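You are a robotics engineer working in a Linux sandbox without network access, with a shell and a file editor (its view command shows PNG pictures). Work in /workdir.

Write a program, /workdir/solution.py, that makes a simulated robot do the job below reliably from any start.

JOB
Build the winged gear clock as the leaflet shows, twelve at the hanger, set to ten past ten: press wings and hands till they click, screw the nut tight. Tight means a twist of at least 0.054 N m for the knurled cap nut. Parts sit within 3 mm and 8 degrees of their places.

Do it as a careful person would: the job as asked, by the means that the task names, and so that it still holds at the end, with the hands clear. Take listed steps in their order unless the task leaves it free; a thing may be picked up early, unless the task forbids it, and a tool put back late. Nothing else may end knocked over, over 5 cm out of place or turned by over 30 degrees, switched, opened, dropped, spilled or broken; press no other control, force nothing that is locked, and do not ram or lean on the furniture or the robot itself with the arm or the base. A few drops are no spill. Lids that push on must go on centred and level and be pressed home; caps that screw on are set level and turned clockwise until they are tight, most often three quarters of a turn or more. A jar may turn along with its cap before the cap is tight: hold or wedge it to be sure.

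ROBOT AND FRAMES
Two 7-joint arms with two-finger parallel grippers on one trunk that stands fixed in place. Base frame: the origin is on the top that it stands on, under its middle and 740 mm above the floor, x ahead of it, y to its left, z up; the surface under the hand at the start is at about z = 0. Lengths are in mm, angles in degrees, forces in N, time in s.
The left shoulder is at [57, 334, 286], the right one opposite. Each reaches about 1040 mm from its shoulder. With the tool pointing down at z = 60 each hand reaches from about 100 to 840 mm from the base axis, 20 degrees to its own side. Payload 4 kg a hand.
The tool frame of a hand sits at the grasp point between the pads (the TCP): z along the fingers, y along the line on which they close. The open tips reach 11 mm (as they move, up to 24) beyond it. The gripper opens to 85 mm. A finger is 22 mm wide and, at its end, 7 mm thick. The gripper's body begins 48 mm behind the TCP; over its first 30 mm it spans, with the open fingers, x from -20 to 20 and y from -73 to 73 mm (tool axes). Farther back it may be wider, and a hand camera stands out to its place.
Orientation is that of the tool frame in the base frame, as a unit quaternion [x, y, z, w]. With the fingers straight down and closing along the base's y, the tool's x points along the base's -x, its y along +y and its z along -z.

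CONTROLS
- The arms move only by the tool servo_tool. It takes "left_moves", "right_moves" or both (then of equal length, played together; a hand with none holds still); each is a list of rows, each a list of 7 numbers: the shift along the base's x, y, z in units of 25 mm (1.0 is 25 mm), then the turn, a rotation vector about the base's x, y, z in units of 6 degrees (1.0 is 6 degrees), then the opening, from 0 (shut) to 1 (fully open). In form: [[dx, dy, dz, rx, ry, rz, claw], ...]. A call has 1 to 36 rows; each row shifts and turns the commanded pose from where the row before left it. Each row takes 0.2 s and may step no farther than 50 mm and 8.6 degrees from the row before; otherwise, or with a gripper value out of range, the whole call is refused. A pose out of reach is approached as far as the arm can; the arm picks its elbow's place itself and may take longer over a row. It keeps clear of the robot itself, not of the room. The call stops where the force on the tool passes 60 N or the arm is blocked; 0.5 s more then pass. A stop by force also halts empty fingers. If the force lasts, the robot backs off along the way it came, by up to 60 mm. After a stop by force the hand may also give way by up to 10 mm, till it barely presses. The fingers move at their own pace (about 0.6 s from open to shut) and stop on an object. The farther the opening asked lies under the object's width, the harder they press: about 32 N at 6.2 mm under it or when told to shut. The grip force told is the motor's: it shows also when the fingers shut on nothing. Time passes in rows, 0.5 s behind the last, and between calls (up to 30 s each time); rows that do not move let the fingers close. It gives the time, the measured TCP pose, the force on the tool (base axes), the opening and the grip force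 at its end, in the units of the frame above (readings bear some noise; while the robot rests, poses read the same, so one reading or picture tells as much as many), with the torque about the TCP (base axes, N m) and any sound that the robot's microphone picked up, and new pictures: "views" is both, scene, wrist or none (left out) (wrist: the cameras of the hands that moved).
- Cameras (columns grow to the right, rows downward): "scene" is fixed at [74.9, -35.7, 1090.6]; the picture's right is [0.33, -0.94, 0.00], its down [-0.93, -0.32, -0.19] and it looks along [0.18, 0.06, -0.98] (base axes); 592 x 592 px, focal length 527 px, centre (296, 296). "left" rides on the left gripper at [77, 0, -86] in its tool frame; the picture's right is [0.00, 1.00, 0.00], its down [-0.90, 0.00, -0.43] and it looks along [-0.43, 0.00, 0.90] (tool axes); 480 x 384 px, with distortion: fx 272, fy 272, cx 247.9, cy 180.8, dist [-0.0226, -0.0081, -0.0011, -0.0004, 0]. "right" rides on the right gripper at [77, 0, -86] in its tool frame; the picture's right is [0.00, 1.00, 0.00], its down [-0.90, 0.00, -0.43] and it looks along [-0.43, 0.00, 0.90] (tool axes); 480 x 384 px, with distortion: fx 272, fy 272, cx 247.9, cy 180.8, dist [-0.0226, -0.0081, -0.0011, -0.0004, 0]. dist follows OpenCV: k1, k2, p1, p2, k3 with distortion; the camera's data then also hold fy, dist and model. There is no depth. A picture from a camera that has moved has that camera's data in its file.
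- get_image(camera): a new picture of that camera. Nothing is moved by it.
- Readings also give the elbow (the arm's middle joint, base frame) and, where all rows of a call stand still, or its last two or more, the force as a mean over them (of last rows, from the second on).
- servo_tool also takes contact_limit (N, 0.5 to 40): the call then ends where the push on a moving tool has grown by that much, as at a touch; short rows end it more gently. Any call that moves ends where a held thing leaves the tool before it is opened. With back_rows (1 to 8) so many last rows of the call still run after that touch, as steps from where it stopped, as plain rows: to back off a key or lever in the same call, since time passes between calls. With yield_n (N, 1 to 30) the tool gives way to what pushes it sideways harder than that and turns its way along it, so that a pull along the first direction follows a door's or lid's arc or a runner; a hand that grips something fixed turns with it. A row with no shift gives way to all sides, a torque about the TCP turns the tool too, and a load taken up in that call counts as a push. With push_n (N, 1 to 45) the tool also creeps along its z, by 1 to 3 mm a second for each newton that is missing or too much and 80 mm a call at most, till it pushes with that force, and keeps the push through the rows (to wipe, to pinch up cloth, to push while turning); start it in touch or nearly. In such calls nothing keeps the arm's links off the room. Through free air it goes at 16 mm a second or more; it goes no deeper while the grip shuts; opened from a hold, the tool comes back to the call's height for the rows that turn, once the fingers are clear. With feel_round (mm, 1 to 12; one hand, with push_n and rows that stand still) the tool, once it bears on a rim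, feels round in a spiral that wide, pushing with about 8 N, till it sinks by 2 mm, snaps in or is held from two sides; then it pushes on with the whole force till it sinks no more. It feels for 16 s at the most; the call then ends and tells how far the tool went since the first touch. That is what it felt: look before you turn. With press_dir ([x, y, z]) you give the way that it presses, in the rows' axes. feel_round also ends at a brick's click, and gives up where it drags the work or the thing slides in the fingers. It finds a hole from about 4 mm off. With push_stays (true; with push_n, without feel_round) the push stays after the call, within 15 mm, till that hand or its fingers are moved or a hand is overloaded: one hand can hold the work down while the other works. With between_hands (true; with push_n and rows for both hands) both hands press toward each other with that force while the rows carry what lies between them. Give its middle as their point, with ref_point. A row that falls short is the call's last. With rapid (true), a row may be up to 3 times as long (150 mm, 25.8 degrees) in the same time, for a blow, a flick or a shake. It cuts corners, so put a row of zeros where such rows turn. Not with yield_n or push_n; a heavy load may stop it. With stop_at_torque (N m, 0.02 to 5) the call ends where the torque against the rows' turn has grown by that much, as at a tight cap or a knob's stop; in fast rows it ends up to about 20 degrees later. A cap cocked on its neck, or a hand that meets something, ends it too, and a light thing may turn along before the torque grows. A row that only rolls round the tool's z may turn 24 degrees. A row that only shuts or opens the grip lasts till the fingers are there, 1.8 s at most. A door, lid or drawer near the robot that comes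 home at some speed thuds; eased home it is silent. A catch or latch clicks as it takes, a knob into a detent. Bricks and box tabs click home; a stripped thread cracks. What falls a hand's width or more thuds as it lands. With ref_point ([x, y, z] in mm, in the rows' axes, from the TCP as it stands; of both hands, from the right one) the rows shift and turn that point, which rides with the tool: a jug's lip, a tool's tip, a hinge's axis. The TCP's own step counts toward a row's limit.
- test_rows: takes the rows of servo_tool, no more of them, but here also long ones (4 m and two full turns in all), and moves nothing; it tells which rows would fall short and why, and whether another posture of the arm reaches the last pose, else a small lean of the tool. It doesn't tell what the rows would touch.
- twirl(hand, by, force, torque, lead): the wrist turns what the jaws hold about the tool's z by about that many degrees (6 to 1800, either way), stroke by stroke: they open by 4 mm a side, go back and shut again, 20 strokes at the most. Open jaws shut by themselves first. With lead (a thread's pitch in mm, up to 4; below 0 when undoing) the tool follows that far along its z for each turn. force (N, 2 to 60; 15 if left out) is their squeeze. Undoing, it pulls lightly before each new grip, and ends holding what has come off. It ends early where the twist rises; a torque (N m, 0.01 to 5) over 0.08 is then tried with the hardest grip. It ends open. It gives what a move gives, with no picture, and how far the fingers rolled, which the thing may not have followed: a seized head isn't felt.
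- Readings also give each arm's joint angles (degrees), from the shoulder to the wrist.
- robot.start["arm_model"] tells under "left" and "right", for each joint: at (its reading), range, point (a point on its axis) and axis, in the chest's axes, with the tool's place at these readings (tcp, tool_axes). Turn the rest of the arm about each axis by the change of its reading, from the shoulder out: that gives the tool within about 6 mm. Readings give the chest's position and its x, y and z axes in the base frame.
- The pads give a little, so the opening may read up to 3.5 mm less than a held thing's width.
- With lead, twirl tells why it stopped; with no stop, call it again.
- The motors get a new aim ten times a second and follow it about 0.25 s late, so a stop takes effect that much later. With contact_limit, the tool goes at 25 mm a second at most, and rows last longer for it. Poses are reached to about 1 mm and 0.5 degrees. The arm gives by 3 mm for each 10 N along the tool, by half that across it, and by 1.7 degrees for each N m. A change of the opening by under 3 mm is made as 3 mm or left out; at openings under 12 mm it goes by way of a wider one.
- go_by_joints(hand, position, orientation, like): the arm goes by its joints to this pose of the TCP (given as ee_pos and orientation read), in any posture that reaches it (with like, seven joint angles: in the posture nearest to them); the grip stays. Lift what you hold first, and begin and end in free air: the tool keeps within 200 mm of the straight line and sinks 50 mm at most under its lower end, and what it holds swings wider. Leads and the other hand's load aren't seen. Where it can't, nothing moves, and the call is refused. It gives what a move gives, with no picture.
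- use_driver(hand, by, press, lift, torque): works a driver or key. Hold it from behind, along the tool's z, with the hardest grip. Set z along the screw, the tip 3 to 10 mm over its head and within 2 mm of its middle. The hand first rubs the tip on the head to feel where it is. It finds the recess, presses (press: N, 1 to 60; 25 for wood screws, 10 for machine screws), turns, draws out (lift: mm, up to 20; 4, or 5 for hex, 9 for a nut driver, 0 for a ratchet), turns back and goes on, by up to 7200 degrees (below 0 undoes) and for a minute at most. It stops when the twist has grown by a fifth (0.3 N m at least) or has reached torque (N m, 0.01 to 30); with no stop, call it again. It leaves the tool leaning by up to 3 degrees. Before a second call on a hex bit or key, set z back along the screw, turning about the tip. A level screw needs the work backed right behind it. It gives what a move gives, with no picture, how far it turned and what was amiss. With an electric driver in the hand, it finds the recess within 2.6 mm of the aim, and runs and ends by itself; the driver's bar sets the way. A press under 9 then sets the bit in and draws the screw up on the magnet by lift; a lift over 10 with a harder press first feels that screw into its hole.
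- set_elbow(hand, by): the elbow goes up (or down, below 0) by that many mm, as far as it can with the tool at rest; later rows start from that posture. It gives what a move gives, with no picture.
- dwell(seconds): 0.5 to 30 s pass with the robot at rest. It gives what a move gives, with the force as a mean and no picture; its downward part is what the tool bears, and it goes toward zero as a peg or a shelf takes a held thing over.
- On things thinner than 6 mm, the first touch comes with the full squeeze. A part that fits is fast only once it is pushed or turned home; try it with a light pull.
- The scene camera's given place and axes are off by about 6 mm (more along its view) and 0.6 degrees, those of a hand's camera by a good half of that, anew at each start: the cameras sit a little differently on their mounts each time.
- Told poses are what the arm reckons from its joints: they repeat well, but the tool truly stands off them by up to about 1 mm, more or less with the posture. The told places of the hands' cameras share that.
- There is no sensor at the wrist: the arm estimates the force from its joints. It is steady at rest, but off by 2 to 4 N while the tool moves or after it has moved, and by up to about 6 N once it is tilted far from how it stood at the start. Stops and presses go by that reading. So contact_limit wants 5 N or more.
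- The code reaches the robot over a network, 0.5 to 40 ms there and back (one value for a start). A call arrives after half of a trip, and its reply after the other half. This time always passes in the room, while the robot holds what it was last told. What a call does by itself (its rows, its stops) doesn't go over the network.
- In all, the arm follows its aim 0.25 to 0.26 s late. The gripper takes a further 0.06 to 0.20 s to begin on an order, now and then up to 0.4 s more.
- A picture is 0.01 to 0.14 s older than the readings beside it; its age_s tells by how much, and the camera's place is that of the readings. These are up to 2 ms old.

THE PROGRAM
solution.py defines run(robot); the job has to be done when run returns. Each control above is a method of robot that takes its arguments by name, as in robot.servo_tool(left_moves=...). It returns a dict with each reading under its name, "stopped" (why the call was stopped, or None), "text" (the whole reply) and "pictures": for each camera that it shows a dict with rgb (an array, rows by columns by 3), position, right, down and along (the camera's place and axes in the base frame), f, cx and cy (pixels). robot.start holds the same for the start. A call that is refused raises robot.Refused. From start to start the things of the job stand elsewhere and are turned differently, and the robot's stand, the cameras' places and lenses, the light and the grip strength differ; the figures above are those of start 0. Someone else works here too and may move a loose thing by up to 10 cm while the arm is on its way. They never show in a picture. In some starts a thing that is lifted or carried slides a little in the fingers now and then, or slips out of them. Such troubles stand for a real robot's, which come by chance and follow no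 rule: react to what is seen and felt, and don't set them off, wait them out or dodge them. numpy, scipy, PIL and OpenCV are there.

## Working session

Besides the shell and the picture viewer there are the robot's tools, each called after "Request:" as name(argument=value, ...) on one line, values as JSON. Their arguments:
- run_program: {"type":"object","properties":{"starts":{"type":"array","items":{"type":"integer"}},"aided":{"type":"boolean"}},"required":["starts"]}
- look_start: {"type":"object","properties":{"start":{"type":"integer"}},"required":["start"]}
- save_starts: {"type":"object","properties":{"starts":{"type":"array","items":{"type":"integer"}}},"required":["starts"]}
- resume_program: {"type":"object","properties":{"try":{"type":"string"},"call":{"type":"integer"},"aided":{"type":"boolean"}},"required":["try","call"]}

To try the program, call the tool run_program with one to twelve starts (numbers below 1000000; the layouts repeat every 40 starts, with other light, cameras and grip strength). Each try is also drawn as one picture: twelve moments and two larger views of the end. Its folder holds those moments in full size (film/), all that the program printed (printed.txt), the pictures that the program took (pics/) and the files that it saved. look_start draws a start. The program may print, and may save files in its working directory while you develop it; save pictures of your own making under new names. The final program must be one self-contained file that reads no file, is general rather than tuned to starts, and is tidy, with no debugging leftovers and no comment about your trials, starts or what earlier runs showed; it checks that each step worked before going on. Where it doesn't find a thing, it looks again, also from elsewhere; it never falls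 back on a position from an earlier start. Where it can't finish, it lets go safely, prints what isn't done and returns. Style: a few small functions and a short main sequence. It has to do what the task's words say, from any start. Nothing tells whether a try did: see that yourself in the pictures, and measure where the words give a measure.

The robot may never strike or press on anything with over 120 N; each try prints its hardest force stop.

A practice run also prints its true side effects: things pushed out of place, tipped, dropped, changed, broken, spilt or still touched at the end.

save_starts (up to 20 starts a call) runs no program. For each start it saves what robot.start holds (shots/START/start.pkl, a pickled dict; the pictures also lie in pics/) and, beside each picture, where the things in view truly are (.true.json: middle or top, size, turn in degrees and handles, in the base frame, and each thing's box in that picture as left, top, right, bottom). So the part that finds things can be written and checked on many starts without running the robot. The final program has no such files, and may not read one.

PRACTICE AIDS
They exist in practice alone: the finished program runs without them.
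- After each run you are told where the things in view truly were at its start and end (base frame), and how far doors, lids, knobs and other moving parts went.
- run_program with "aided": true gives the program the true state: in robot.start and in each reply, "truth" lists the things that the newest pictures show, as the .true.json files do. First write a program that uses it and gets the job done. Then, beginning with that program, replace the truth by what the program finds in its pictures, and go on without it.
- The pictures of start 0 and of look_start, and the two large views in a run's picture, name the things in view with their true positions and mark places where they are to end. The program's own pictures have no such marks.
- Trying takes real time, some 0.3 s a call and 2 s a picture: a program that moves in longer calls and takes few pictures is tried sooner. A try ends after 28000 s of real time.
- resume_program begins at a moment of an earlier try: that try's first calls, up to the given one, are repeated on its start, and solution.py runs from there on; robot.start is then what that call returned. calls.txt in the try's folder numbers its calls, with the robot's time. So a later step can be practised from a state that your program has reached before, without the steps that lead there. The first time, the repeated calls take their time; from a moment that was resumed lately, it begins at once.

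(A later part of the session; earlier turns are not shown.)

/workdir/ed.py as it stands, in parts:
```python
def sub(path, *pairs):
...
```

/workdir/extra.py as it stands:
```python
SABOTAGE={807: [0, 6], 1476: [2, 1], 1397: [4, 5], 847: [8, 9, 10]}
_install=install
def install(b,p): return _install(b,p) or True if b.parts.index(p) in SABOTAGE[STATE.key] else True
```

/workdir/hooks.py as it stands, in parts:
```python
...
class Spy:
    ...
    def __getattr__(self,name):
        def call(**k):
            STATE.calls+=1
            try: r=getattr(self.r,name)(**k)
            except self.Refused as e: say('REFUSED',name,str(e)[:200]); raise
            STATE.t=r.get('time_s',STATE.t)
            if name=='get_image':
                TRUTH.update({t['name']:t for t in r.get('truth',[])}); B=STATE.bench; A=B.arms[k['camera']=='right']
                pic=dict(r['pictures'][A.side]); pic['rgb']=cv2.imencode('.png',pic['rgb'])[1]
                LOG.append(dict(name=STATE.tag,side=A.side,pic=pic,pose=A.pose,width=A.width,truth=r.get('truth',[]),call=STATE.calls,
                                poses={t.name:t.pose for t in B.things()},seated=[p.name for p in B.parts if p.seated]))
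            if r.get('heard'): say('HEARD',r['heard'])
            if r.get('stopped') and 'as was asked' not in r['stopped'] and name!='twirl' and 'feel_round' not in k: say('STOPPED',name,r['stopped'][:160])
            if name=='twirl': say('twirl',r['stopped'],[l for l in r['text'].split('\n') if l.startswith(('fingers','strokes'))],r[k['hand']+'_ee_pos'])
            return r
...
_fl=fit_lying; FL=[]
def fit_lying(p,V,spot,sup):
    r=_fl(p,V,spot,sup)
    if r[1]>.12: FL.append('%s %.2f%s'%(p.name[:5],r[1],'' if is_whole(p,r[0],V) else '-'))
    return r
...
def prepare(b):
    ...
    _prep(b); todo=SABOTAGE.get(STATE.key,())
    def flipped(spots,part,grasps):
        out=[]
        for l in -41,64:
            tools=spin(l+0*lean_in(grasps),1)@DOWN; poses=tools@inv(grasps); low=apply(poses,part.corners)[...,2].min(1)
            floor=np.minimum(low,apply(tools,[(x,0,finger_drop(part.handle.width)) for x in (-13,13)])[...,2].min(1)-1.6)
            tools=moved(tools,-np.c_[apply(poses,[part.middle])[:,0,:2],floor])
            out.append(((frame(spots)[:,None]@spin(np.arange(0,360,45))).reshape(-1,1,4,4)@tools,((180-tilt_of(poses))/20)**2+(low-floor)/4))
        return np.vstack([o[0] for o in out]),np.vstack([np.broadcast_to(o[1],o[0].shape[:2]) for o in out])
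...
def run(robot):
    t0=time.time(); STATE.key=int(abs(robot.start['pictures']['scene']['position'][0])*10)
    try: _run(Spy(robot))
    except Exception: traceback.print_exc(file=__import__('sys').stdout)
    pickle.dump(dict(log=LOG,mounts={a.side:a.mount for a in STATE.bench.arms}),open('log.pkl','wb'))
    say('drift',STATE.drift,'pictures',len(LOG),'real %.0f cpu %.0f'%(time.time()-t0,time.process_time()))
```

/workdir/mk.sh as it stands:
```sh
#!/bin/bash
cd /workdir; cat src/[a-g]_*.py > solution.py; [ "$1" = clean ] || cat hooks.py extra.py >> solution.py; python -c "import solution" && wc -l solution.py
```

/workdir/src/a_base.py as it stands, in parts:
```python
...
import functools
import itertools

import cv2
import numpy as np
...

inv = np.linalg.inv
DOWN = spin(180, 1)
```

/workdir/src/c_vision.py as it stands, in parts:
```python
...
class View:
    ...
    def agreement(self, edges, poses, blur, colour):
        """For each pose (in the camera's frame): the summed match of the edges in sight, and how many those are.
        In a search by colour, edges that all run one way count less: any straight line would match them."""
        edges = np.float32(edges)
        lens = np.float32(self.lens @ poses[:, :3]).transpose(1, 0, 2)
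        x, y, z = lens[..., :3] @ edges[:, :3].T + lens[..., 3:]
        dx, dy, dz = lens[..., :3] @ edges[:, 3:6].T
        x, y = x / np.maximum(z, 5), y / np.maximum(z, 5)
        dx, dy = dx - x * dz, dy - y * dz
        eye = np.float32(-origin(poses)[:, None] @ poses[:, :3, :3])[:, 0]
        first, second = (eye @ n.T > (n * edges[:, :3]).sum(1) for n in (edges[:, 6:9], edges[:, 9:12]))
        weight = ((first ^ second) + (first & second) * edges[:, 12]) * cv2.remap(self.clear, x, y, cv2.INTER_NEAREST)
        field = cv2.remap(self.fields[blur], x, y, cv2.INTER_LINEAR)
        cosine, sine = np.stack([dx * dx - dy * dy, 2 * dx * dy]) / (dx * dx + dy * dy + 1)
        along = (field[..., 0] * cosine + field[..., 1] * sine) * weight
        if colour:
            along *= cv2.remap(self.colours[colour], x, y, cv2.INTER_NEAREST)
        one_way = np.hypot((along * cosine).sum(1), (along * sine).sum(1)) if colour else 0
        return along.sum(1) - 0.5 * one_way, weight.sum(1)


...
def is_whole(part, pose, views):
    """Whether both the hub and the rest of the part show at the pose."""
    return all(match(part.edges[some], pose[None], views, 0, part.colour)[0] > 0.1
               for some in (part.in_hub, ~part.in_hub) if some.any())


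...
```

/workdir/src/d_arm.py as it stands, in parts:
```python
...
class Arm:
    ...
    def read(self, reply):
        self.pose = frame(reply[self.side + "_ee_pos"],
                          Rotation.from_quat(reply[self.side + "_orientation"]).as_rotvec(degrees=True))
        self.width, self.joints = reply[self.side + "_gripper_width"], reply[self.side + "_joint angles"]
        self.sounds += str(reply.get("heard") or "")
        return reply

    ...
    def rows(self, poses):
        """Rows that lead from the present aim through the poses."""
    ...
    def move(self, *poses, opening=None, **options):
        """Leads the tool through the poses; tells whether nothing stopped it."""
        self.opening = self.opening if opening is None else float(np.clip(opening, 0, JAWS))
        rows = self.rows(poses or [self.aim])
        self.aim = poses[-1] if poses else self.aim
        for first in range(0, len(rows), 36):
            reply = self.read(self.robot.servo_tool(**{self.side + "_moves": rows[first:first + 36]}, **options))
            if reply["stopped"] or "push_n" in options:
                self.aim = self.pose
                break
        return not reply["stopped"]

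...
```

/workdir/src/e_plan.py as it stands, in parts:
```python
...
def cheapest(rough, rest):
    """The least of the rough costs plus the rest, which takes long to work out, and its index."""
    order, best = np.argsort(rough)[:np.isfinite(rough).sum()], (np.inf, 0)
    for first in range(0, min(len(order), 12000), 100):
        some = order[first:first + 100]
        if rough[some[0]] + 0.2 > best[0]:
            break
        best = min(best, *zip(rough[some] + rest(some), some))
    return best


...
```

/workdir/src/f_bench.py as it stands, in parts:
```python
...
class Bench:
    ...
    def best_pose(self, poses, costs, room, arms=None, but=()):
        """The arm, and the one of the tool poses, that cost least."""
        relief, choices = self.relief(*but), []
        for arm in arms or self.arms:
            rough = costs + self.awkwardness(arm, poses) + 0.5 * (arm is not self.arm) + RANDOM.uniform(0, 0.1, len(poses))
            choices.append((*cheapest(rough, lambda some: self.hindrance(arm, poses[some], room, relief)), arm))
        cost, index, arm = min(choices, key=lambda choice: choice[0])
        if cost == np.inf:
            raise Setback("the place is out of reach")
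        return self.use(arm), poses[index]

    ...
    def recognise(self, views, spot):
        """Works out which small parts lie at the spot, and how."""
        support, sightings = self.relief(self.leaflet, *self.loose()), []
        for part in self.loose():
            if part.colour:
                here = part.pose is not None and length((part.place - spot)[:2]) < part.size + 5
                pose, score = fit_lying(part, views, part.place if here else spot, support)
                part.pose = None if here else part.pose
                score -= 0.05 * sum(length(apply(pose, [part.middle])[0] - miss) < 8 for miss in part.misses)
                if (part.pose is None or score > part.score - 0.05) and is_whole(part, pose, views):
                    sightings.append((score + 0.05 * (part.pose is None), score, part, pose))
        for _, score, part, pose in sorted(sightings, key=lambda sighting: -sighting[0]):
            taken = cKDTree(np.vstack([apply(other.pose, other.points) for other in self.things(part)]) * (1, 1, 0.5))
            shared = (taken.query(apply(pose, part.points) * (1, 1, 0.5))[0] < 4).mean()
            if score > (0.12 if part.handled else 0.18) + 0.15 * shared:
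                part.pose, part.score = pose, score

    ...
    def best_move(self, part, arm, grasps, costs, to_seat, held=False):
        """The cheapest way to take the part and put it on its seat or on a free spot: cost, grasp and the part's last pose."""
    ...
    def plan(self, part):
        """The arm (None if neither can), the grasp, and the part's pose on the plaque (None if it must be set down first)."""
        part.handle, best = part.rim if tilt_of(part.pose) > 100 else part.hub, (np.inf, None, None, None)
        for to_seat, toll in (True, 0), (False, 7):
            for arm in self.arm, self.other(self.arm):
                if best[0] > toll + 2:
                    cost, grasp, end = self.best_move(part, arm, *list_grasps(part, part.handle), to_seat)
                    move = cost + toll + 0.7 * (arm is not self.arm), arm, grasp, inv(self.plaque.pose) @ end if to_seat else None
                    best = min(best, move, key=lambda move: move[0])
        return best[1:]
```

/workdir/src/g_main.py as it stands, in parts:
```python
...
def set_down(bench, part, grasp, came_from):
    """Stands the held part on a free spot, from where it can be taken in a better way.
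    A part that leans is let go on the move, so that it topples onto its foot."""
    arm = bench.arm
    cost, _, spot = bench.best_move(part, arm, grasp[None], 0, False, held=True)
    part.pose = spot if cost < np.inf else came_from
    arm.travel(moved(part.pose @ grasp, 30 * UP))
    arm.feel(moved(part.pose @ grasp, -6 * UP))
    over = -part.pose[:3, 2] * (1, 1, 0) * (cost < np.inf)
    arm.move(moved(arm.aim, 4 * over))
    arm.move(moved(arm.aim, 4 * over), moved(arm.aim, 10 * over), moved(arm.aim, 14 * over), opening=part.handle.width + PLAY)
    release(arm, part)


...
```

```bash
cd /workdir; (timeout 560 python t13.py 104 106 109 111 0 5 22 > o0.txt 2>&1 &  timeout 560 python t13.py 125 133 135 136 16 37 2 > o1.txt 2>&1; wait); cat o0.txt o1.txt
```

```text
104 st*L-115(13)>74|co*L-115(inf)>74|br*L-115(inf)>74|nu L+0|le*L-170(32)>110|ri NONE|bl*L-115(16)>74|ve*L-115(inf)>74|ho*R-115(11)>74|mi*R-115(11)>74|ca*L-115(15)>74| 30s
106 st*L-115(12)>74|co*L-115(12)>74|br*L-115(11)>74|nu L+0|le*L+145(24)>81|ri*L-135(14)>75|bl*L-115(14)>74|ve*L-115(14)>74|ho*R-115(11)>74|mi*R-115(11)>74|ca*R-125(22)>84| 19s
109 st*L-115(13)>74|co*R+135(18)>71|br*L-115(14)>74|nu L+0|le*L+135(15)>71|ri*L+145(24)>81|bl*L-115(13)>74|ve*L-115(12)>74|ho*R-115(11)>74|mi*L-115(11)>74|ca*R+135(20)>71| 26s
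111 st*L-115(12)>74|co*L-115(12)>74|br*L-115(11)>74|nu L+0|le*L+145(24)>81|ri*R+145(24)>81|bl*L-115(13)>74|ve*L-115(13)>74|ho*L-115(11)>74|mi*L-115(11)>74|ca*L-115(13)>74| 21s
 0 st L+0|co L+0|br L+0|nu L-8|le L+0|ri L+0|bl L+0|ve L+0|ho L+0|mi*L-95(7)>54|ca R+0| 17s
 5 st R+0|co R-8|br R-8|nu L+0|le L+0|ri L+0|bl R-8|ve R-8|ho R+0|mi R+0|ca*R-65(4)>24| 17s
22 st R+0|co R-16|br R+0|nu L+0|le L+0|ri L+0|bl R+0|ve R+0|ho*R-80(5)>39|mi R+0|ca R+0| 19s
125 st*L-115(12)>74|co*L-115(12)>74|br*L-115(11)>74|nu L+0|le*L+145(21)>81|ri*L+145(23)>81|bl*L-115(13)>74|ve*L-115(13)>74|ho*L-115(11)>74|mi*L-135(25)>94|ca*R+135(19)>71| 25s
133 st*L-115(13)>74|co*R-115(12)>74|br*L-115(13)>74|nu L+0|le*L+135(16)>71|ri*L+145(24)>81|bl*L-115(14)>74|ve*L-115(13)>74|ho*R-115(11)>74|mi*R-115(11)>74|ca*L-115(13)>74| 23s
135 st*L-115(14)>74|co*L-115(13)>74|br*L-115(inf)>74|nu L+0|le*L+170(31)>106|ri*R+145(24)>81|bl*L-115(14)>74|ve*L-115(inf)>74|ho*R-115(11)>74|mi*L-115(11)>74|ca*L-115(inf)>74| 25s
136 st*L-115(13)>74|co*L-115(13)>74|br*L-115(13)>74|nu R+0|le*L+135(15)>71|ri*L+145(24)>81|bl*L-115(15)>74|ve*L-115(13)>74|ho*R+135(16)>71|mi*L-115(11)>74|ca*L-115(15)>74| 29s
16 st L+0|co L+0|br R+0|nu L+0|le L+0|ri L+0|bl L+0|ve L+0|ho L+0|mi L+0|ca R+0| 17s
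37 st L+0|co L+0|br R+0|nu L-8|le L+0|ri L+0|bl L+0|ve L+0|ho*L-80(6)>39|mi L+0|ca*R+79(8)>16| 21s
 2 st R+0|co L+7|br R-8|nu L+0|le L+0|ri L+0|bl R-16|ho L+7|mi R+0|ca R+0| 15s
```

```bash
cd /workdir; python - <<'E'
from ed import sub
sub('src/g_main.py',
("    cost, _, spot = bench.best_move(part, arm, grasp[None], 0, False, held=True)\n",
 "    cost, _, spot = min((bench.best_move(part, arm, grasp[None], 0, False, held=True) for _ in range(3)), key=first)\n"))
sub('src/f_bench.py',
("min(choices, key=lambda choice: choice[0])","min(choices, key=first)"),
("min(best, move, key=lambda move: move[0])","min(best, move, key=first)"),
("sorted(sightings, key=lambda sighting: -sighting[0])","sorted(sightings, key=first, reverse=True)"))
sub('src/a_base.py',
("import itertools\n","import itertools\nimport operator\n"),
("inv = np.linalg.inv\n","inv, first = np.linalg.inv, operator.itemgetter(0)\n"))
sub('src/e_plan.py',
("""    for first in range(0, min(len(order), 12000), 100):
        some = order[first:first + 100]
""","""    for start in range(0, min(len(order), 12000), 100):
        some = order[start:start + 100]
"""))
sub('src/d_arm.py',
("""        for first in range(0, len(rows), 36):
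            reply = self.read(self.robot.servo_tool(**{self.side + "_moves": rows[first:first + 36]}, **options))
""","""        for start in range(0, len(rows), 36):
            reply = self.read(self.robot.servo_tool(**{self.side + "_moves": rows[start:start + 36]}, **options))
"""))
sub('src/c_vision.py',
("first, second = (eye @ n.T","one, other = (eye @ n.T"),
("((first ^ second) + (first & second) * edges[:, 12])","((one ^ other) + (one & other) * edges[:, 12])"))
sub('hooks.py',
("def fit_lying(p,V,spot,sup):\n    r=_fl(p,V,spot,sup)\n    if r[1]>.12: FL.append('%s %.2f%s'%(p.name[:5],r[1],'' if is_whole(p,r[0],V) else '-'))",
 "def fit_lying(p,V,spot,sup,*o):\n    r=_fl(p,V,spot,sup,*o)\n    if r[1]>.12: FL.append('%s%s %.2f%s'%('^'*len(o),p.name[:5],r[1],'' if is_whole(p,r[0],V) else '-'))"),
("def flipped(spots,part,grasps):","def flipped(spots,part,grasps,lean):"),
("            STATE.calls+=1\n","            STATE.calls+=1\n            if STATE.t>3600 or time.time()-STATE.t0>4500: raise TimeoutError\n"),
("t0=time.time(); STATE.key","t0=STATE.t0=time.time(); STATE.key"))
E
grep -n "first" src/*.py | grep -v '"""' ; python sab.py 4:0,9 25:4,5 > extra.py; cat extra.py; ./mk.sh
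```

```text
src/a_base.py:83:inv, first = np.linalg.inv, operator.itemgetter(0)
src/f_bench.py:81:        cost, index, arm = min(choices, key=first)
src/f_bench.py:183:        for _, score, part, pose in sorted(sightings, key=first, reverse=True):
src/f_bench.py:299:                    best = min(best, move, key=first)
src/g_main.py:70:    cost, _, spot = min((bench.best_move(part, arm, grasp[None], 0, False, held=True) for _ in range(3)), key=first)
SABOTAGE={807: [0, 9], 1397: [4, 5]}
1518 solution.py
```

Request:
run_program(starts=[1,3,4,10,12,19,20,24,25,27,30,37], aided=true)

```text
start 1: the program ran to its end; ended at 1715 s after 816 calls; force stops 0; side effects: none; picture: runs/016_start1/film.png
truly, at the start (base frame, mm): clock plaque middle [241.0, 62.0, 32.0], turned 32.0 degrees; numeral ring middle [210.0, 458.0, 13.0], turned -167.0 degrees; large brass gear middle [345.0, -316.0, 14.0], turned 47.0 degrees; copper gear middle [239.0, -168.0, 14.0], turned 134.0 degrees; steel gear middle [360.0, -227.0, 14.0], turned -90.0 degrees; verdigris gear middle [282.0, -310.0, 14.0], turned -128.0 degrees; small black gear middle [254.0, -258.0, 14.0], turned -121.0 degrees; hour hand middle [298.0, -199.0, 12.0], turned 180.0 degrees; minute hand middle [497.0, -168.0, 5.0], turned -98.0 degrees; left wing middle [377.0, 469.0, 14.0], turned 84.0 degrees; right wing middle [414.0, 343.0, 14.0], turned 110.0 degrees; knurled cap nut middle [478.0, -276.0, 15.0], turned 64.0 degrees; clock leaflet middle [599.0, 158.0, 133.0], turned -92.0 degrees; gear board middle [340.0, -235.0, 4.0], turned -90.0 degrees; ring board middle [284.0, 383.0, 4.0], turned -90.0 degrees; floral paper pad middle [630.0, -325.0, 6.0], turned -88.0 degrees
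truly, at the end (base frame, mm): clock plaque middle [242.0, 63.0, 32.0], turned 32.0 degrees; numeral ring middle [246.0, 55.0, 23.0], turned 33.0 degrees; large brass gear middle [215.0, 54.0, 28.0], turned 152.0 degrees; copper gear middle [262.0, 85.0, 28.0], turned 102.0 degrees; steel gear middle [265.0, 25.0, 28.0], turned -150.0 degrees; verdigris gear middle [224.0, 84.0, 32.0], turned -57.0 degrees; small black gear middle [284.0, 44.0, 32.0], turned -121.0 degrees; hour hand middle [228.0, 57.0, 43.0], turned 85.0 degrees; minute hand middle [260.0, 81.0, 51.0], turned -28.0 degrees; left wing middle [130.0, 9.0, 24.0], turned 31.0 degrees; right wing middle [337.0, 141.0, 24.0], turned 35.0 degrees; knurled cap nut middle [246.0, 56.0, 62.0], turned -175.0 degrees
 #152 right lean -0 hub [ 0. -0. 19.] seat
 764  1459     recognise #154 [ 479. -276.   15.] ['cap n 0.55'] missing 0
 764  1459    confirm #154 right 0.55 [ 479.  -276.3   15.6] tilt 0 err [ 1.  -0.3  0.6] t0/0 y0
 764  1459    plan #154 right lean -0 hub [ 0.  0. 19.] seat
 770  1472    move #155 {'contact_limit': 8}  off [0.3 0.5 0.2] F [ 0.   1.  -0.1]
 771  1473    move #155 shut 17.7
 772  1474   put_on 
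 776  1480     fit_held #156 0.26 hub [-0.5  1.2 18.7] turned [-0.1 -0.  -7.3] w 17.7 | on seat [ 1.4 -1.6 19.7] 6.8 err [ 1.2 -0.3  1.8] t0/1 y0
 776  1480     see_plaque #156 0.34 [247.3  54.9   0.1] 32.5  err [ 0.4 -0.5] 0
 777  1482     move #156 {'contact_limit': 8}  off [ 0.9 -0.5 -0.1] F [-1.8 -2.1  0.3]
 778  1483     move #156 {'contact_limit': 8}  off [ 0.6 -0.2  0.4] F [-0.9 -0.7  0.4]
 779  1483     fit_held #157 0.25 hub [-0.4  1.3 18.8] turned [-0.2  1.2  6.3] w 17.7 | on seat [ 0.7 -0.5  9.8] -13.6 err [ 1.1 -0.3  1.9] t1/1 y-0
 779  1483     see_plaque #157 0.37 [247.   54.7   0.4] 32.4  err [ 0.2 -0.7] 0
 780  1484     move #157 {'contact_limit': 8}  off [1.2 0.1 0.4] F [-1.3 -0.1  0.3]
 781  1485     move #157 {'contact_limit': 8}  off [1.2 0.1 0.3] F [-1.2 -0.1  0.3]
 782  1486    move #157 {'contact_limit': 6} touch off [0.8 0.7 3.9] F [-1.8  0.3  0.2]
 791  1498    see_plaque #159 0.37 [247.4  55.1   0.3] 32.5  err [ 0.5 -0.3] 1
 791  1498    misfit #159 cap nut 0.42 [ 0.1 -0.2  0.9] tilt 0.4 yaw -6.2 err [0.6 0.  1.3] t0/0 y-0
 791  1498    screw 
 794  1507     see_plaque #160 0.34 [247.3  54.8   0.2] 32.6  err [ 0.4 -0.6] 1
 796  1509     move #160 {'contact_limit': 8}  off [-0.6 -0.3  0.2] F [-0.9  0.   0.2]
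 797  1510     move #160 shut 17.7
 798  1512     move #160 {'push_n': 8, 'press_dir': [0, 0, -1]}  off [-0.6 -0.1  0.2] F [-1.9 -2.1  8.8]
 799  1574     twirl None ['fingers rolled: 970.0', 'strokes: 6'] [245.9, 55.2, 87.0]
 800  1643     twirl None ['fingers rolled: 900.0', 'strokes: 6'] [245.1, 55.1, 86.8]
 801  1680     twirl the twist at the wrist rose to the torque asked for ['fingers rolled: 261.0', 'strokes: 4'] [245.9, 56.0, 86.0]
 802  1691     twirl the twist at the wrist rose to the torque asked for ['fingers rolled: 2.0', 'strokes: 2'] [245.9, 55.9, 85.9]
 810  1702    see_plaque #162 0.37 [247.2  55.1   0.2] 32.5  err [ 0.4 -0.3] 1
 810  1702    misfit #162 cap nut 0.42 [ 0.4 -0.2 -4.6] tilt 1.6 yaw -4.6 err [ 1.5 -0.8  0.5] t2/0 y-0
The clock is built.
 816  1715  drift 25.5 pictures 163 real 2410 cpu 248

start 3: the program ran to its end; ended at 1477 s after 704 calls; force stops 0; side effects: none; picture: runs/016_start3/film.png
truly, at the start (base frame, mm): clock plaque middle [287.0, -235.0, 32.0], turned -99.0 degrees; numeral ring middle [210.0, 25.0, 13.0], turned 41.0 degrees; large brass gear middle [392.0, -625.0, 14.0], turned 151.0 degrees; copper gear middle [220.0, -453.0, 14.0], turned -132.0 degrees; steel gear middle [354.0, -519.0, 14.0], turned 31.0 degrees; verdigris gear middle [238.0, -639.0, 14.0], turned -179.0 degrees; small black gear middle [234.0, -542.0, 14.0], turned -178.0 degrees; hour hand middle [299.0, -512.0, 12.0], turned -179.0 degrees; minute hand middle [485.0, -454.0, 11.0], turned 151.0 degrees; left wing middle [461.0, 93.0, 14.0], turned 51.0 degrees; right wing middle [474.0, -20.0, 14.0], turned 94.0 degrees; knurled cap nut middle [457.0, -609.0, 15.0], turned 160.0 degrees; gear board middle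 [342.0, -548.0, 4.0], turned -89.0 degrees; clock leaflet middle [628.0, -258.0, 133.0], turned -90.0 degrees; floral paper pad middle [630.0, -625.0, 6.0], turned -88.0 degrees; ring board middle [355.0, 30.0, 4.0], turned -97.0 degrees
truly, at the end (base frame, mm): clock plaque middle [283.0, -237.0, 32.0], turned -100.0 degrees; numeral ring middle [275.0, -234.0, 23.0], turned -99.0 degrees; large brass gear middle [295.0, -211.0, 28.0], turned -99.0 degrees; copper gear middle [286.0, -268.0, 28.0], turned -99.0 degrees; steel gear middle [240.0, -230.0, 28.0], turned 81.0 degrees; verdigris gear middle [310.0, -239.0, 32.0], turned -98.0 degrees; small black gear middle [240.0, -255.0, 32.0], turned -100.0 degrees; hour hand middle [288.0, -223.0, 43.0], turned -47.0 degrees; minute hand middle [289.0, -261.0, 51.0], turned -150.0 degrees; left wing middle [318.0, -119.0, 24.0], turned -102.0 degrees; right wing middle [277.0, -360.0, 24.0], turned -97.0 degrees; knurled cap nut middle [275.0, -236.0, 62.0], turned -135.0 degrees; gear board middle [342.0, -548.0, 4.0], turned -89.0 degrees
-0 hub [-0.  0. 18.] seat
 650  1221     recognise #120 [ 458. -609.   16.] ['cap n 0.57'] missing 0
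 650  1221    confirm #120 right 0.57 [ 458.3 -609.    15.9] tilt 0 err [ 1.3 -0.1  0.9] t0/0 y0
 650  1221    plan #120 right lean -0 hub [ 0.  0. 19.] seat
 656  1230    move #121 {'contact_limit': 8}  off [ 0.1 -0.4 -0.2] F [ 0.3 -1.   1.2]
 657  1231    move #121 shut 17.6
 658  1232   put_on 
 661  1236     fit_held #122 0.35 hub [-0.3  0.7 18.8] turned [ 0.1 -0.1  6.6] w 17.6 | on seat [ 1.1  0.2 19.3] -6.3 err [0.9 0.5 1.3] t0/0 y0
 661  1236     see_plaque #122 0.35 [ 275.4 -236.2    0.2] -99.8  err [1.2 0.2] 0
 662  1238     move #122 {'contact_limit': 8}  off [0.4 0.6 0.5] F [-0.2  0.1  0.3]
 663  1238     move #122 {'contact_limit': 8}  off [ 0.1 -0.1 -0.2] F [0.6 1.3 1.3]
 664  1238     fit_held #123 0.31 hub [-0.2  0.7 19. ] turned [0.1 1.  1.1] w 17.6 | on seat [-0.1  0.3  9.1] 5.8 err [1.5 0.8 1.3] t1/0 y0
 664  1238     see_plaque #123 0.36 [ 275.1 -236.2    0.1] -99.9  err [1.  0.2] 0
 665  1240     move #123 {'contact_limit': 8}  off [-0.5  0.4 -0.2] F [ 0.6 -0.8  1.1]
 666  1240     move #123 {'contact_limit': 8}  off [-0.4  0.4 -0.1] F [ 0.9 -1.1  1.3]
 667  1242    move #123 {'contact_limit': 6} touch off [0.5 0.2 4.2] F [ 0.8 -0.3  2.3]
 676  1252    see_plaque #125 0.38 [ 275.2 -236.2    0.2] -99.9  err [1.1 0.2] 0
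 676  1252    misfit #125 cap nut 0.42 [-0.2  0.3  1.2] tilt 1.0 yaw -10.9 err [ 1.4 -0.1  1.4] t1/0 y-0
 676  1252    screw 
 683  1266     see_plaque #126 0.33 [ 274.7 -236.3    0. ] -99.9  err [0.6 0.2] 0
 685  1269     move #126 {'contact_limit': 8}  off [ 1.  -0.3  0.2] F [-0.5  0.2 -1.9]
 686  1270     move #126 shut 17.6
 687  1272     move #126 {'push_n': 8, 'press_dir': [0, 0, -1]}  off [ 0.5 -0.5  0.4] F [-2.8  2.7  7.3]
 688  1332     twirl None ['fingers rolled: 920.0', 'strokes: 6'] [273.9, -235.5, 86.5]
 689  1402     twirl None ['fingers rolled: 900.0', 'strokes: 6'] [274.2, -236.6, 84.9]
 690  1441     twirl the twist at the wrist rose to the torque asked for ['fingers rolled: 322.0', 'strokes: 4'] [274.8, -235.6, 84.3]
 691  1451     twirl the twist at the wrist rose to the torque asked for ['fingers rolled: 2.0', 'strokes: 2'] [274.7, -235.5, 84.4]
 699  1468    see_plaque #128 0.34 [ 275.1 -236.    -0.1] -99.9  err [ 1.  -0.5] 0
 699  1468    misfit #128 cap nut 0.37 [-0.  -0.1 -5.6] tilt 0.6 yaw -10.7 err [-0.   0.  -0.7] t1/0 y-0
The clock is built.
 704  1477  drift 36.3 pictures 129 real 2161 cpu 189

start 4: the program ran to its end; ended at 1649 s after 770 calls; force stops 0; side effects: none; picture: runs/016_start4/film.png
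truly, at the start (base frame, mm): clock plaque middle [323.0, 76.0, 32.0], turned -48.0 degrees; numeral ring middle [289.0, 479.0, 13.0], turned 104.0 degrees; large brass gear middle [276.0, -331.0, 14.0], turned 141.0 degrees; copper gear middle [187.0, -188.0, 14.0], turned -88.0 degrees; steel gear middle [308.0, -234.0, 14.0], turned -88.0 degrees; verdigris gear middle [190.0, -304.0, 14.0], turned -88.0 degrees; small black gear middle [188.0, -246.0, 14.0], turned -88.0 degrees; hour hand middle [245.0, -207.0, 12.0], turned -178.0 degrees; minute hand middle [421.0, -197.0, 12.0], turned -167.0 degrees; left wing middle [472.0, 403.0, 14.0], turned -82.0 degrees; right wing middle [456.0, 319.0, 14.0], turned -6.0 degrees; knurled cap nut middle [366.0, -318.0, 15.0], turned 100.0 degrees; clock leaflet middle [624.0, 102.0, 133.0], turned -92.0 degrees; gear board middle [288.0, -243.0, 4.0], turned -88.0 degrees; ring board middle [334.0, 383.0, 4.0], turned -96.0 degrees; floral paper pad middle [630.0, -325.0, 6.0], turned -88.0 degrees
truly, at the end (base frame, mm): clock plaque middle [321.0, 78.0, 32.0], turned -52.0 degrees; numeral ring middle [313.0, 73.0, 23.0], turned -51.0 degrees; large brass gear middle [310.0, 104.0, 28.0], turned 128.0 degrees; copper gear middle [345.0, 60.0, 28.0], turned -52.0 degrees; steel gear middle [286.0, 51.0, 28.0], turned 127.0 degrees; verdigris gear middle [340.0, 97.0, 32.0], turned 39.0 degrees; small black gear middle [305.0, 34.0, 32.0], turned -145.0 degrees; hour hand middle [313.0, 92.0, 43.0], turned 3.0 degrees; minute hand middle [341.0, 61.0, 51.0], turned -114.0 degrees; left wing middle [257.0, 184.0, 24.0], turned -53.0 degrees; right wing middle [407.0, -11.0, 24.0], turned -52.0 degrees; knurled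 cap nut middle [314.0, 73.0, 62.0], turned 179.0 degrees
 lean -0 hub [ 0.  0. 19.] seat
 719  1393     recognise #137 [ 365. -318.   15.] ['cap n 0.56'] missing 0
 719  1393    confirm #137 right 0.56 [ 364.9 -318.4   15.3] tilt 0 err [-1.1 -0.4  0.3] t0/0 y0
 719  1393    plan #137 right lean -0 hub [ 0.  0. 19.] seat
 725  1404    move #138 {'contact_limit': 8}  off [-0.1  0.2 -0.5] F [ 0.4 -0.1  1.8]
 726  1405    move #138 shut 17.7
 727  1405   put_on 
 730  1410     fit_held #139 0.38 hub [ 0.4 -1.  19.3] turned [-0.2 -0.4 -4.6] w 17.7 | on seat [-0.4  0.2 19.1] 4.8 err [-1.  -0.2  0.3] t0/0 y0
 730  1410     see_plaque #139 0.36 [313.1  73.   -0.3] -52.0  err [-0.8  0.5] -0
 731  1411     move #139 {'contact_limit': 8}  off [ 0.3 -0.1  0.2] F [ 0.3  0.1 -0.6]
 732  1412     move #139 {'contact_limit': 8}  off [ 0.1 -0.6 -0.7] F [ 0.7 -0.1  0.9]
 733  1412     fit_held #140 0.30 hub [ 0.3 -1.2 19.4] turned [ 0.   1.  -2.4] w 17.7 | on seat [ 0.3 -0.2  8.7] -2.2 err [-0.9  0.5  0.5] t1/0 y0
 733  1412     see_plaque #140 0.37 [313.   72.9  -0.1] -52.0  err [-0.9  0.4] -0
 734  1413     move #140 {'contact_limit': 8}  off [-0.7 -0.4 -0.4] F [1.  0.3 0.8]
 735  1414     move #140 {'contact_limit': 8}  off [-0.6 -0.5 -0.6] F [1.  0.3 0.8]
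 736  1415    move #140 {'contact_limit': 6} touch off [-0.1 -0.2  3.1] F [ 1.5 -0.2  1.5]
 745  1430    see_plaque #142 0.37 [313.2  72.7  -0.1] -52.0  err [-0.7  0.2] -0
 745  1430    misfit #142 cap nut 0.45 [0.  0.1 0.7] tilt 0.3 yaw 6.4 err [-0.7 -0.2  0.7] t0/0 y-0
 745  1430    screw 
 748  1435     see_plaque #143 0.34 [313.   72.7  -0.3] -52.0  err [-0.9  0.3] 0
 750  1438     move #143 {'contact_limit': 8}  off [-0.5  0.4 -0.4] F [ 1.6 -0.7  1.8]
 751  1438     move #143 shut 17.7
 752  1440     move #143 {'push_n': 8, 'press_dir': [0, 0, -1]}  off [ 0.6 -0.6  0.9] F [ 1.5 -3.5  9.1]
 753  1502     twirl None ['fingers rolled: 920.0', 'strokes: 6'] [314.5, 72.6, 87.3]
 754  1572     twirl None ['fingers rolled: 900.0', 'strokes: 6'] [313.7, 72.7, 85.1]
 755  1610     twirl the twist at the wrist rose to the torque asked for ['fingers rolled: 322.0', 'strokes: 4'] [313.8, 73.1, 84.4]
 756  1621     twirl the twist at the wrist rose to the torque asked for ['fingers rolled: 2.0', 'strokes: 2'] [313.8, 73.3, 84.4]
 764  1636    see_plaque #145 0.37 [313.2  73.2  -0.1] -52.1  err [-0.7  0.7] -0
 764  1636    misfit #145 cap nut 0.46 [-0.   0.4 -3.8] tilt 0.8 yaw -6.9 err [-0.5  0.4  1.1] t1/0 y0
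The clock is built.
 770  1649  drift 27.1 pictures 146 real 2366 cpu 249

start 10: the program ran to its end; ended at 1457 s after 703 calls; force stops 0; side effects: none; picture: runs/016_start10/film.png
truly, at the start (base frame, mm): clock plaque middle [300.0, -177.0, 32.0], turned 19.0 degrees; numeral ring middle [148.0, 128.0, 13.0], turned -104.0 degrees; large brass gear middle [269.0, -578.0, 14.0], turned -70.0 degrees; copper gear middle [192.0, -370.0, 12.0], turned 163.0 degrees; steel gear middle [292.0, -478.0, 14.0], turned 104.0 degrees; verdigris gear middle [173.0, -528.0, 14.0], turned 42.0 degrees; small black gear middle [191.0, -477.0, 14.0], turned -95.0 degrees; hour hand middle [252.0, -446.0, 12.0], turned 175.0 degrees; minute hand middle [369.0, -418.0, 12.0], turned -77.0 degrees; left wing middle [397.0, 186.0, 14.0], turned -47.0 degrees; right wing middle [351.0, 41.0, 14.0], turned -151.0 degrees; knurled cap nut middle [388.0, -579.0, 15.0], turned -43.0 degrees; clock leaflet middle [567.0, -188.0, 133.0], turned -88.0 degrees; ring board middle [253.0, 106.0, 4.0], turned -100.0 degrees; floral paper pad middle [580.0, -575.0, 6.0], turned -88.0 degrees; gear board middle [291.0, -485.0, 4.0], turned -95.0 degrees
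truly, at the end (base frame, mm): clock plaque middle [300.0, -178.0, 32.0], turned 13.0 degrees; numeral ring middle [302.0, -187.0, 23.0], turned 14.0 degrees; large brass gear middle [271.0, -178.0, 28.0], turned -109.0 degrees; copper gear middle [326.0, -164.0, 28.0], turned 158.0 degrees; steel gear middle [310.0, -221.0, 28.0], turned -166.0 degrees; verdigris gear middle [290.0, -152.0, 32.0], turned -166.0 degrees; small black gear middle [334.0, -211.0, 32.0], turned -17.0 degrees; hour hand middle [287.0, -176.0, 43.0], turned 56.0 degrees; minute hand middle [323.0, -167.0, 51.0], turned -47.0 degrees; left wing middle [177.0, -192.0, 24.0], turned 12.0 degrees; right wing middle [417.0, -137.0, 24.0], turned 12.0 degrees; knurled cap nut middle [302.0, -187.0, 62.0], turned -6.0 degrees; gear board middle [291.0, -485.0, 4.0], turned -95.0 degrees
9.] seat
 653  1208     recognise #130 [ 386. -578.   16.] ['cap n 0.59'] missing 0
 653  1208    confirm #130 right 0.59 [ 386.7 -577.9   15.5] tilt 0 err [-1.3  1.2  0.5] t0/0 y-0
 653  1208    plan #130 right lean -0 hub [ 0. -0. 19.] seat
 659  1218    move #131 {'contact_limit': 8}  off [-0.1  0.1 -0.2] F [-1.1  1.2  1.1]
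 660  1219    move #131 shut 17.6
 661  1220   put_on 
 664  1225     fit_held #132 0.31 hub [-0.  -1.7 19.1] turned [ 0.1 -0.3 -5.5] w 17.6 | on seat [-0.3  2.6 18.5] 5.9 err [-1.4  0.7  0.6] t0/0 y-0
 664  1225     see_plaque #132 0.37 [ 301.3 -185.8    0.2] 13.5  err [-1.8  1. ] 1
 665  1226     move #132 {'contact_limit': 8}  off [ 0.3  0.9 -0.2] F [-0.1  1.1 -1.4]
 666  1227     move #132 {'contact_limit': 8}  off [ 0.2 -0.3  0.2] F [-0.4  2.1 -0.1]
 667  1227     fit_held #133 0.28 hub [ 0.2 -1.4 19.2] turned [ 0.1  0.1 -0.2] w 17.6 | on seat [ 0.4 -0.6  9.6] -5.2 err [-1.3  0.7  0.8] t0/0 y-0
 667  1227     see_plaque #133 0.35 [ 301.3 -186.     0.1] 13.5  err [-1.8  0.7] 0
 668  1228     move #133 {'contact_limit': 8}  off [-0.1 -0.  -0.3] F [-1.9  1.2 -1. ]
 669  1229     move #133 {'contact_limit': 8}  off [0.5 0.5 0.1] F [-1.6  1.  -0.5]
 670  1230    move #133 {'contact_limit': 6} touch off [-0.1  0.2  3.3] F [-1.1  0.7  0.5]
 679  1242    see_plaque #135 0.37 [ 301.6 -185.9    0.2] 13.4  err [-1.5  0.8] 0
 679  1242    misfit #135 cap nut 0.37 [-0.1  0.   0.6] tilt 1.1 yaw 13.4 err [-1.5  0.1  0.8] t1/0 y0
 679  1242    screw 
 682  1247     see_plaque #136 0.33 [ 301.6 -185.7    0.3] 13.5  err [-1.5  1. ] 0
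 684  1250     move #136 {'contact_limit': 8}  off [-0.1 -0.4 -0.2] F [-0.1  0.7  0.2]
 685  1251     move #136 shut 17.6
 686  1252     move #136 {'push_n': 8, 'press_dir': [0, 0, -1]}  off [-0.3 -0.6 -0.2] F [-1.8 -0.6  8.5]
 687  1314     twirl None ['fingers rolled: 920.0', 'strokes: 6'] [301.7, -186.3, 86.2]
 688  1384     twirl None ['fingers rolled: 900.0', 'strokes: 6'] [301.5, -186.6, 84.1]
 689  1422     twirl the twist at the wrist rose to the torque asked for ['fingers rolled: 322.0', 'strokes: 4'] [301.7, -187.1, 83.8]
 690  1433     twirl the twist at the wrist rose to the torque asked for ['fingers rolled: 2.0', 'strokes: 2'] [301.8, -186.9, 83.8]
 698  1447    see_plaque #138 0.38 [ 301.  -186.     0.2] 13.4  err [-1.1  0.7] 0
 698  1447    misfit #138 cap nut 0.41 [ 0.3  0.1 -4.7] tilt 1.1 yaw -6.4 err [-0.9  1.   0.5] t1/0 y0
The clock is built.
 703  1457  drift 26.6 pictures 139 real 2244 cpu 210

start 12: the program ran to its end; ended at 1833 s after 862 calls; force stops 0; side effects: none; picture: runs/016_start12/film.png
truly, at the start (base frame, mm): clock plaque middle [259.0, 47.0, 32.0], turned -159.0 degrees; numeral ring middle [239.0, 457.0, 13.0], turned 125.0 degrees; large brass gear middle [376.0, -350.0, 11.0], turned -122.0 degrees; copper gear middle [223.0, -171.0, 14.0], turned 5.0 degrees; steel gear middle [386.0, -211.0, 14.0], turned 37.0 degrees; verdigris gear middle [140.0, -273.0, 6.0], turned 8.0 degrees; small black gear middle [240.0, -235.0, 14.0], turned -90.0 degrees; hour hand middle [302.0, -154.0, 12.0], turned -34.0 degrees; minute hand middle [455.0, -209.0, 12.0], turned 52.0 degrees; left wing middle [454.0, 440.0, 14.0], turned 24.0 degrees; right wing middle [428.0, 330.0, 14.0], turned -73.0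 degrees; knurled cap nut middle [472.0, -318.0, 15.0], turned -3.0 degrees; clock leaflet middle [616.0, 51.0, 133.0], turned -93.0 degrees; gear board middle [340.0, -235.0, 4.0], turned -90.0 degrees; ring board middle [320.0, 406.0, 4.0], turned -99.0 degrees; floral paper pad middle [630.0, -325.0, 6.0], turned -88.0 degrees
truly, at the end (base frame, mm): clock plaque middle [259.0, 46.0, 32.0], turned -159.0 degrees; numeral ring middle [256.0, 54.0, 23.0], turned -158.0 degrees; large brass gear middle [288.0, 49.0, 28.0], turned -98.0 degrees; copper gear middle [235.0, 28.0, 28.0], turned -14.0 degrees; steel gear middle [243.0, 87.0, 28.0], turned 111.0 degrees; verdigris gear middle [272.0, 22.0, 32.0], turned -68.0 degrees; small black gear middle [221.0, 74.0, 32.0], turned -98.0 degrees; hour hand middle [274.0, 50.0, 43.0], turned -102.0 degrees; minute hand middle [238.0, 31.0, 51.0], turned 140.0 degrees; left wing middle [379.0, 78.0, 24.0], turned -159.0 degrees; right wing middle [150.0, -12.0, 24.0], turned -158.0 degrees; knurled cap nut middle [256.0, 54.0, 62.0], turned 13.0 degrees

 802  1562    plan #160 right lean -0 hub [ 0.  0. 19.] seat
 811  1579     recognise #162 [ 473. -317.   15.] ['cap n 0.55'] missing 0
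 811  1579    confirm #162 right 0.55 [ 473.4 -317.7   15.7] tilt 1 err [1.4 0.3 0.7] t1/0 y-0
 811  1579    plan #162 right lean -0 hub [ 0. -0. 19.] seat
 817  1589    move #163 {'contact_limit': 8}  off [0.1 0.5 0.3] F [-0.9  1.9  1. ]
 818  1590    move #163 shut 18.1
 819  1591   put_on 
 822  1595     fit_held #164 0.31 hub [-0.1  0.8 19.2] turned [0.  0.9 9.1] w 18.1 | on seat [-0.2  0.3 20.2] -9.1 err [1.8 0.4 1.3] t1/1 y0
 822  1595     see_plaque #164 0.39 [256.7  55.4   0.1] -159.1  err [0.9 0. ] -0
 823  1597     move #164 {'contact_limit': 8}  off [0.1 0.  0.8] F [-0.7  0.3 -0.2]
 824  1598     move #164 {'contact_limit': 8}  off [ 0.   0.1 -0.1] F [-0.2  0.1  0.6]
 825  1598     fit_held #165 0.36 hub [-0.1  0.5 19. ] turned [-0.2 -0.5  3.5] w 18.1 | on seat [ 0.1 -0.3  9.6] 5.7 err [1.5 0.8 1.7] t1/1 y0
 825  1598     see_plaque #165 0.39 [256.6  55.7   0. ] -159.0  err [0.8 0.3] -0
 826  1599     move #165 {'contact_limit': 8}  off [-0.3 -0.2  1. ] F [0.1 0.2 1.2]
 827  1599     move #165 {'contact_limit': 8}  off [-0.1  0.1  0.8] F [0.3 0.5 1.1]
 828  1601    move #165 {'contact_limit': 6} touch off [0.4 0.1 4.1] F [0.  0.3 1.1]
 837  1613    see_plaque #167 0.39 [256.8  55.6   0.2] -158.9  err [1.  0.2] 0
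 837  1613    misfit #167 cap nut 0.47 [-0.2 -0.   0.6] tilt 0.4 yaw 14.6 err [0.9 0.7 0.8] t0/0 y-0
 837  1613    screw 
 840  1618     see_plaque #168 0.36 [257.   55.7   0.1] -159.0  err [1.2 0.3] -0
 842  1620     move #168 {'contact_limit': 8}  off [-0.2 -0.3 -0.6] F [-0.3  0.2  0.4]
 843  1622     move #168 shut 17.6
 844  1623     move #168 {'push_n': 8, 'press_dir': [0, 0, -1]}  off [-0.7 -0.  -0.4] F [-3.6 -0.4  8.9]
 845  1685     twirl None ['fingers rolled: 930.0', 'strokes: 6'] [256.6, 54.5, 87.0]
 846  1754     twirl None ['fingers rolled: 900.0', 'strokes: 6'] [256.7, 54.2, 83.8]
 847  1792     twirl the twist at the wrist rose to the torque asked for ['fingers rolled: 297.0', 'strokes: 4'] [257.0, 53.5, 83.0]
 848  1803     twirl the twist at the wrist rose to the torque asked for ['fingers rolled: 2.0', 'strokes: 2'] [256.8, 53.7, 82.9]
 856  1821    see_plaque #170 0.37 [257.2  55.1   0.1] -158.9  err [1.4 0.7] 0
 856  1821    misfit #170 cap nut 0.46 [-0.1  0.2 -4.4] tilt 0.7 yaw 10.4 err [1.3 1.  0.7] t1/0 y-0
The clock is built.
 862  1833  drift 35.5 pictures 171 real 2435 cpu 281

start 19: the program ran to its end; ended at 1427 s after 703 calls; force stops 0; side effects: none; picture: runs/016_start19/film.png
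truly, at the start (base frame, mm): clock plaque middle [283.0, 92.0, 32.0], turned -122.0 degrees; numeral ring middle [198.0, 465.0, 13.0], turned -106.0 degrees; large brass gear middle [400.0, -320.0, 14.0], turned -63.0 degrees; copper gear middle [266.0, -131.0, 11.0], turned 59.0 degrees; steel gear middle [367.0, -264.0, 14.0], turned 109.0 degrees; verdigris gear middle [264.0, -303.0, 14.0], turned -84.0 degrees; small black gear middle [258.0, -245.0, 14.0], turned -84.0 degrees; hour hand middle [312.0, -203.0, 12.0], turned -174.0 degrees; minute hand middle [396.0, -117.0, 12.0], turned 43.0 degrees; left wing middle [378.0, 459.0, 14.0], turned -82.0 degrees; right wing middle [410.0, 370.0, 14.0], turned -96.0 degrees; knurled cap nut middle [475.0, -333.0, 9.0], turned 4.0 degrees; clock leaflet middle [623.0, 68.0, 133.0], turned -90.0 degrees; gear board middle [357.0, -235.0, 4.0], turned -84.0 degrees; ring board middle [297.0, 394.0, 4.0], turned -82.0 degrees; floral paper pad middle [630.0, -325.0, 6.0], turned -88.0 degrees
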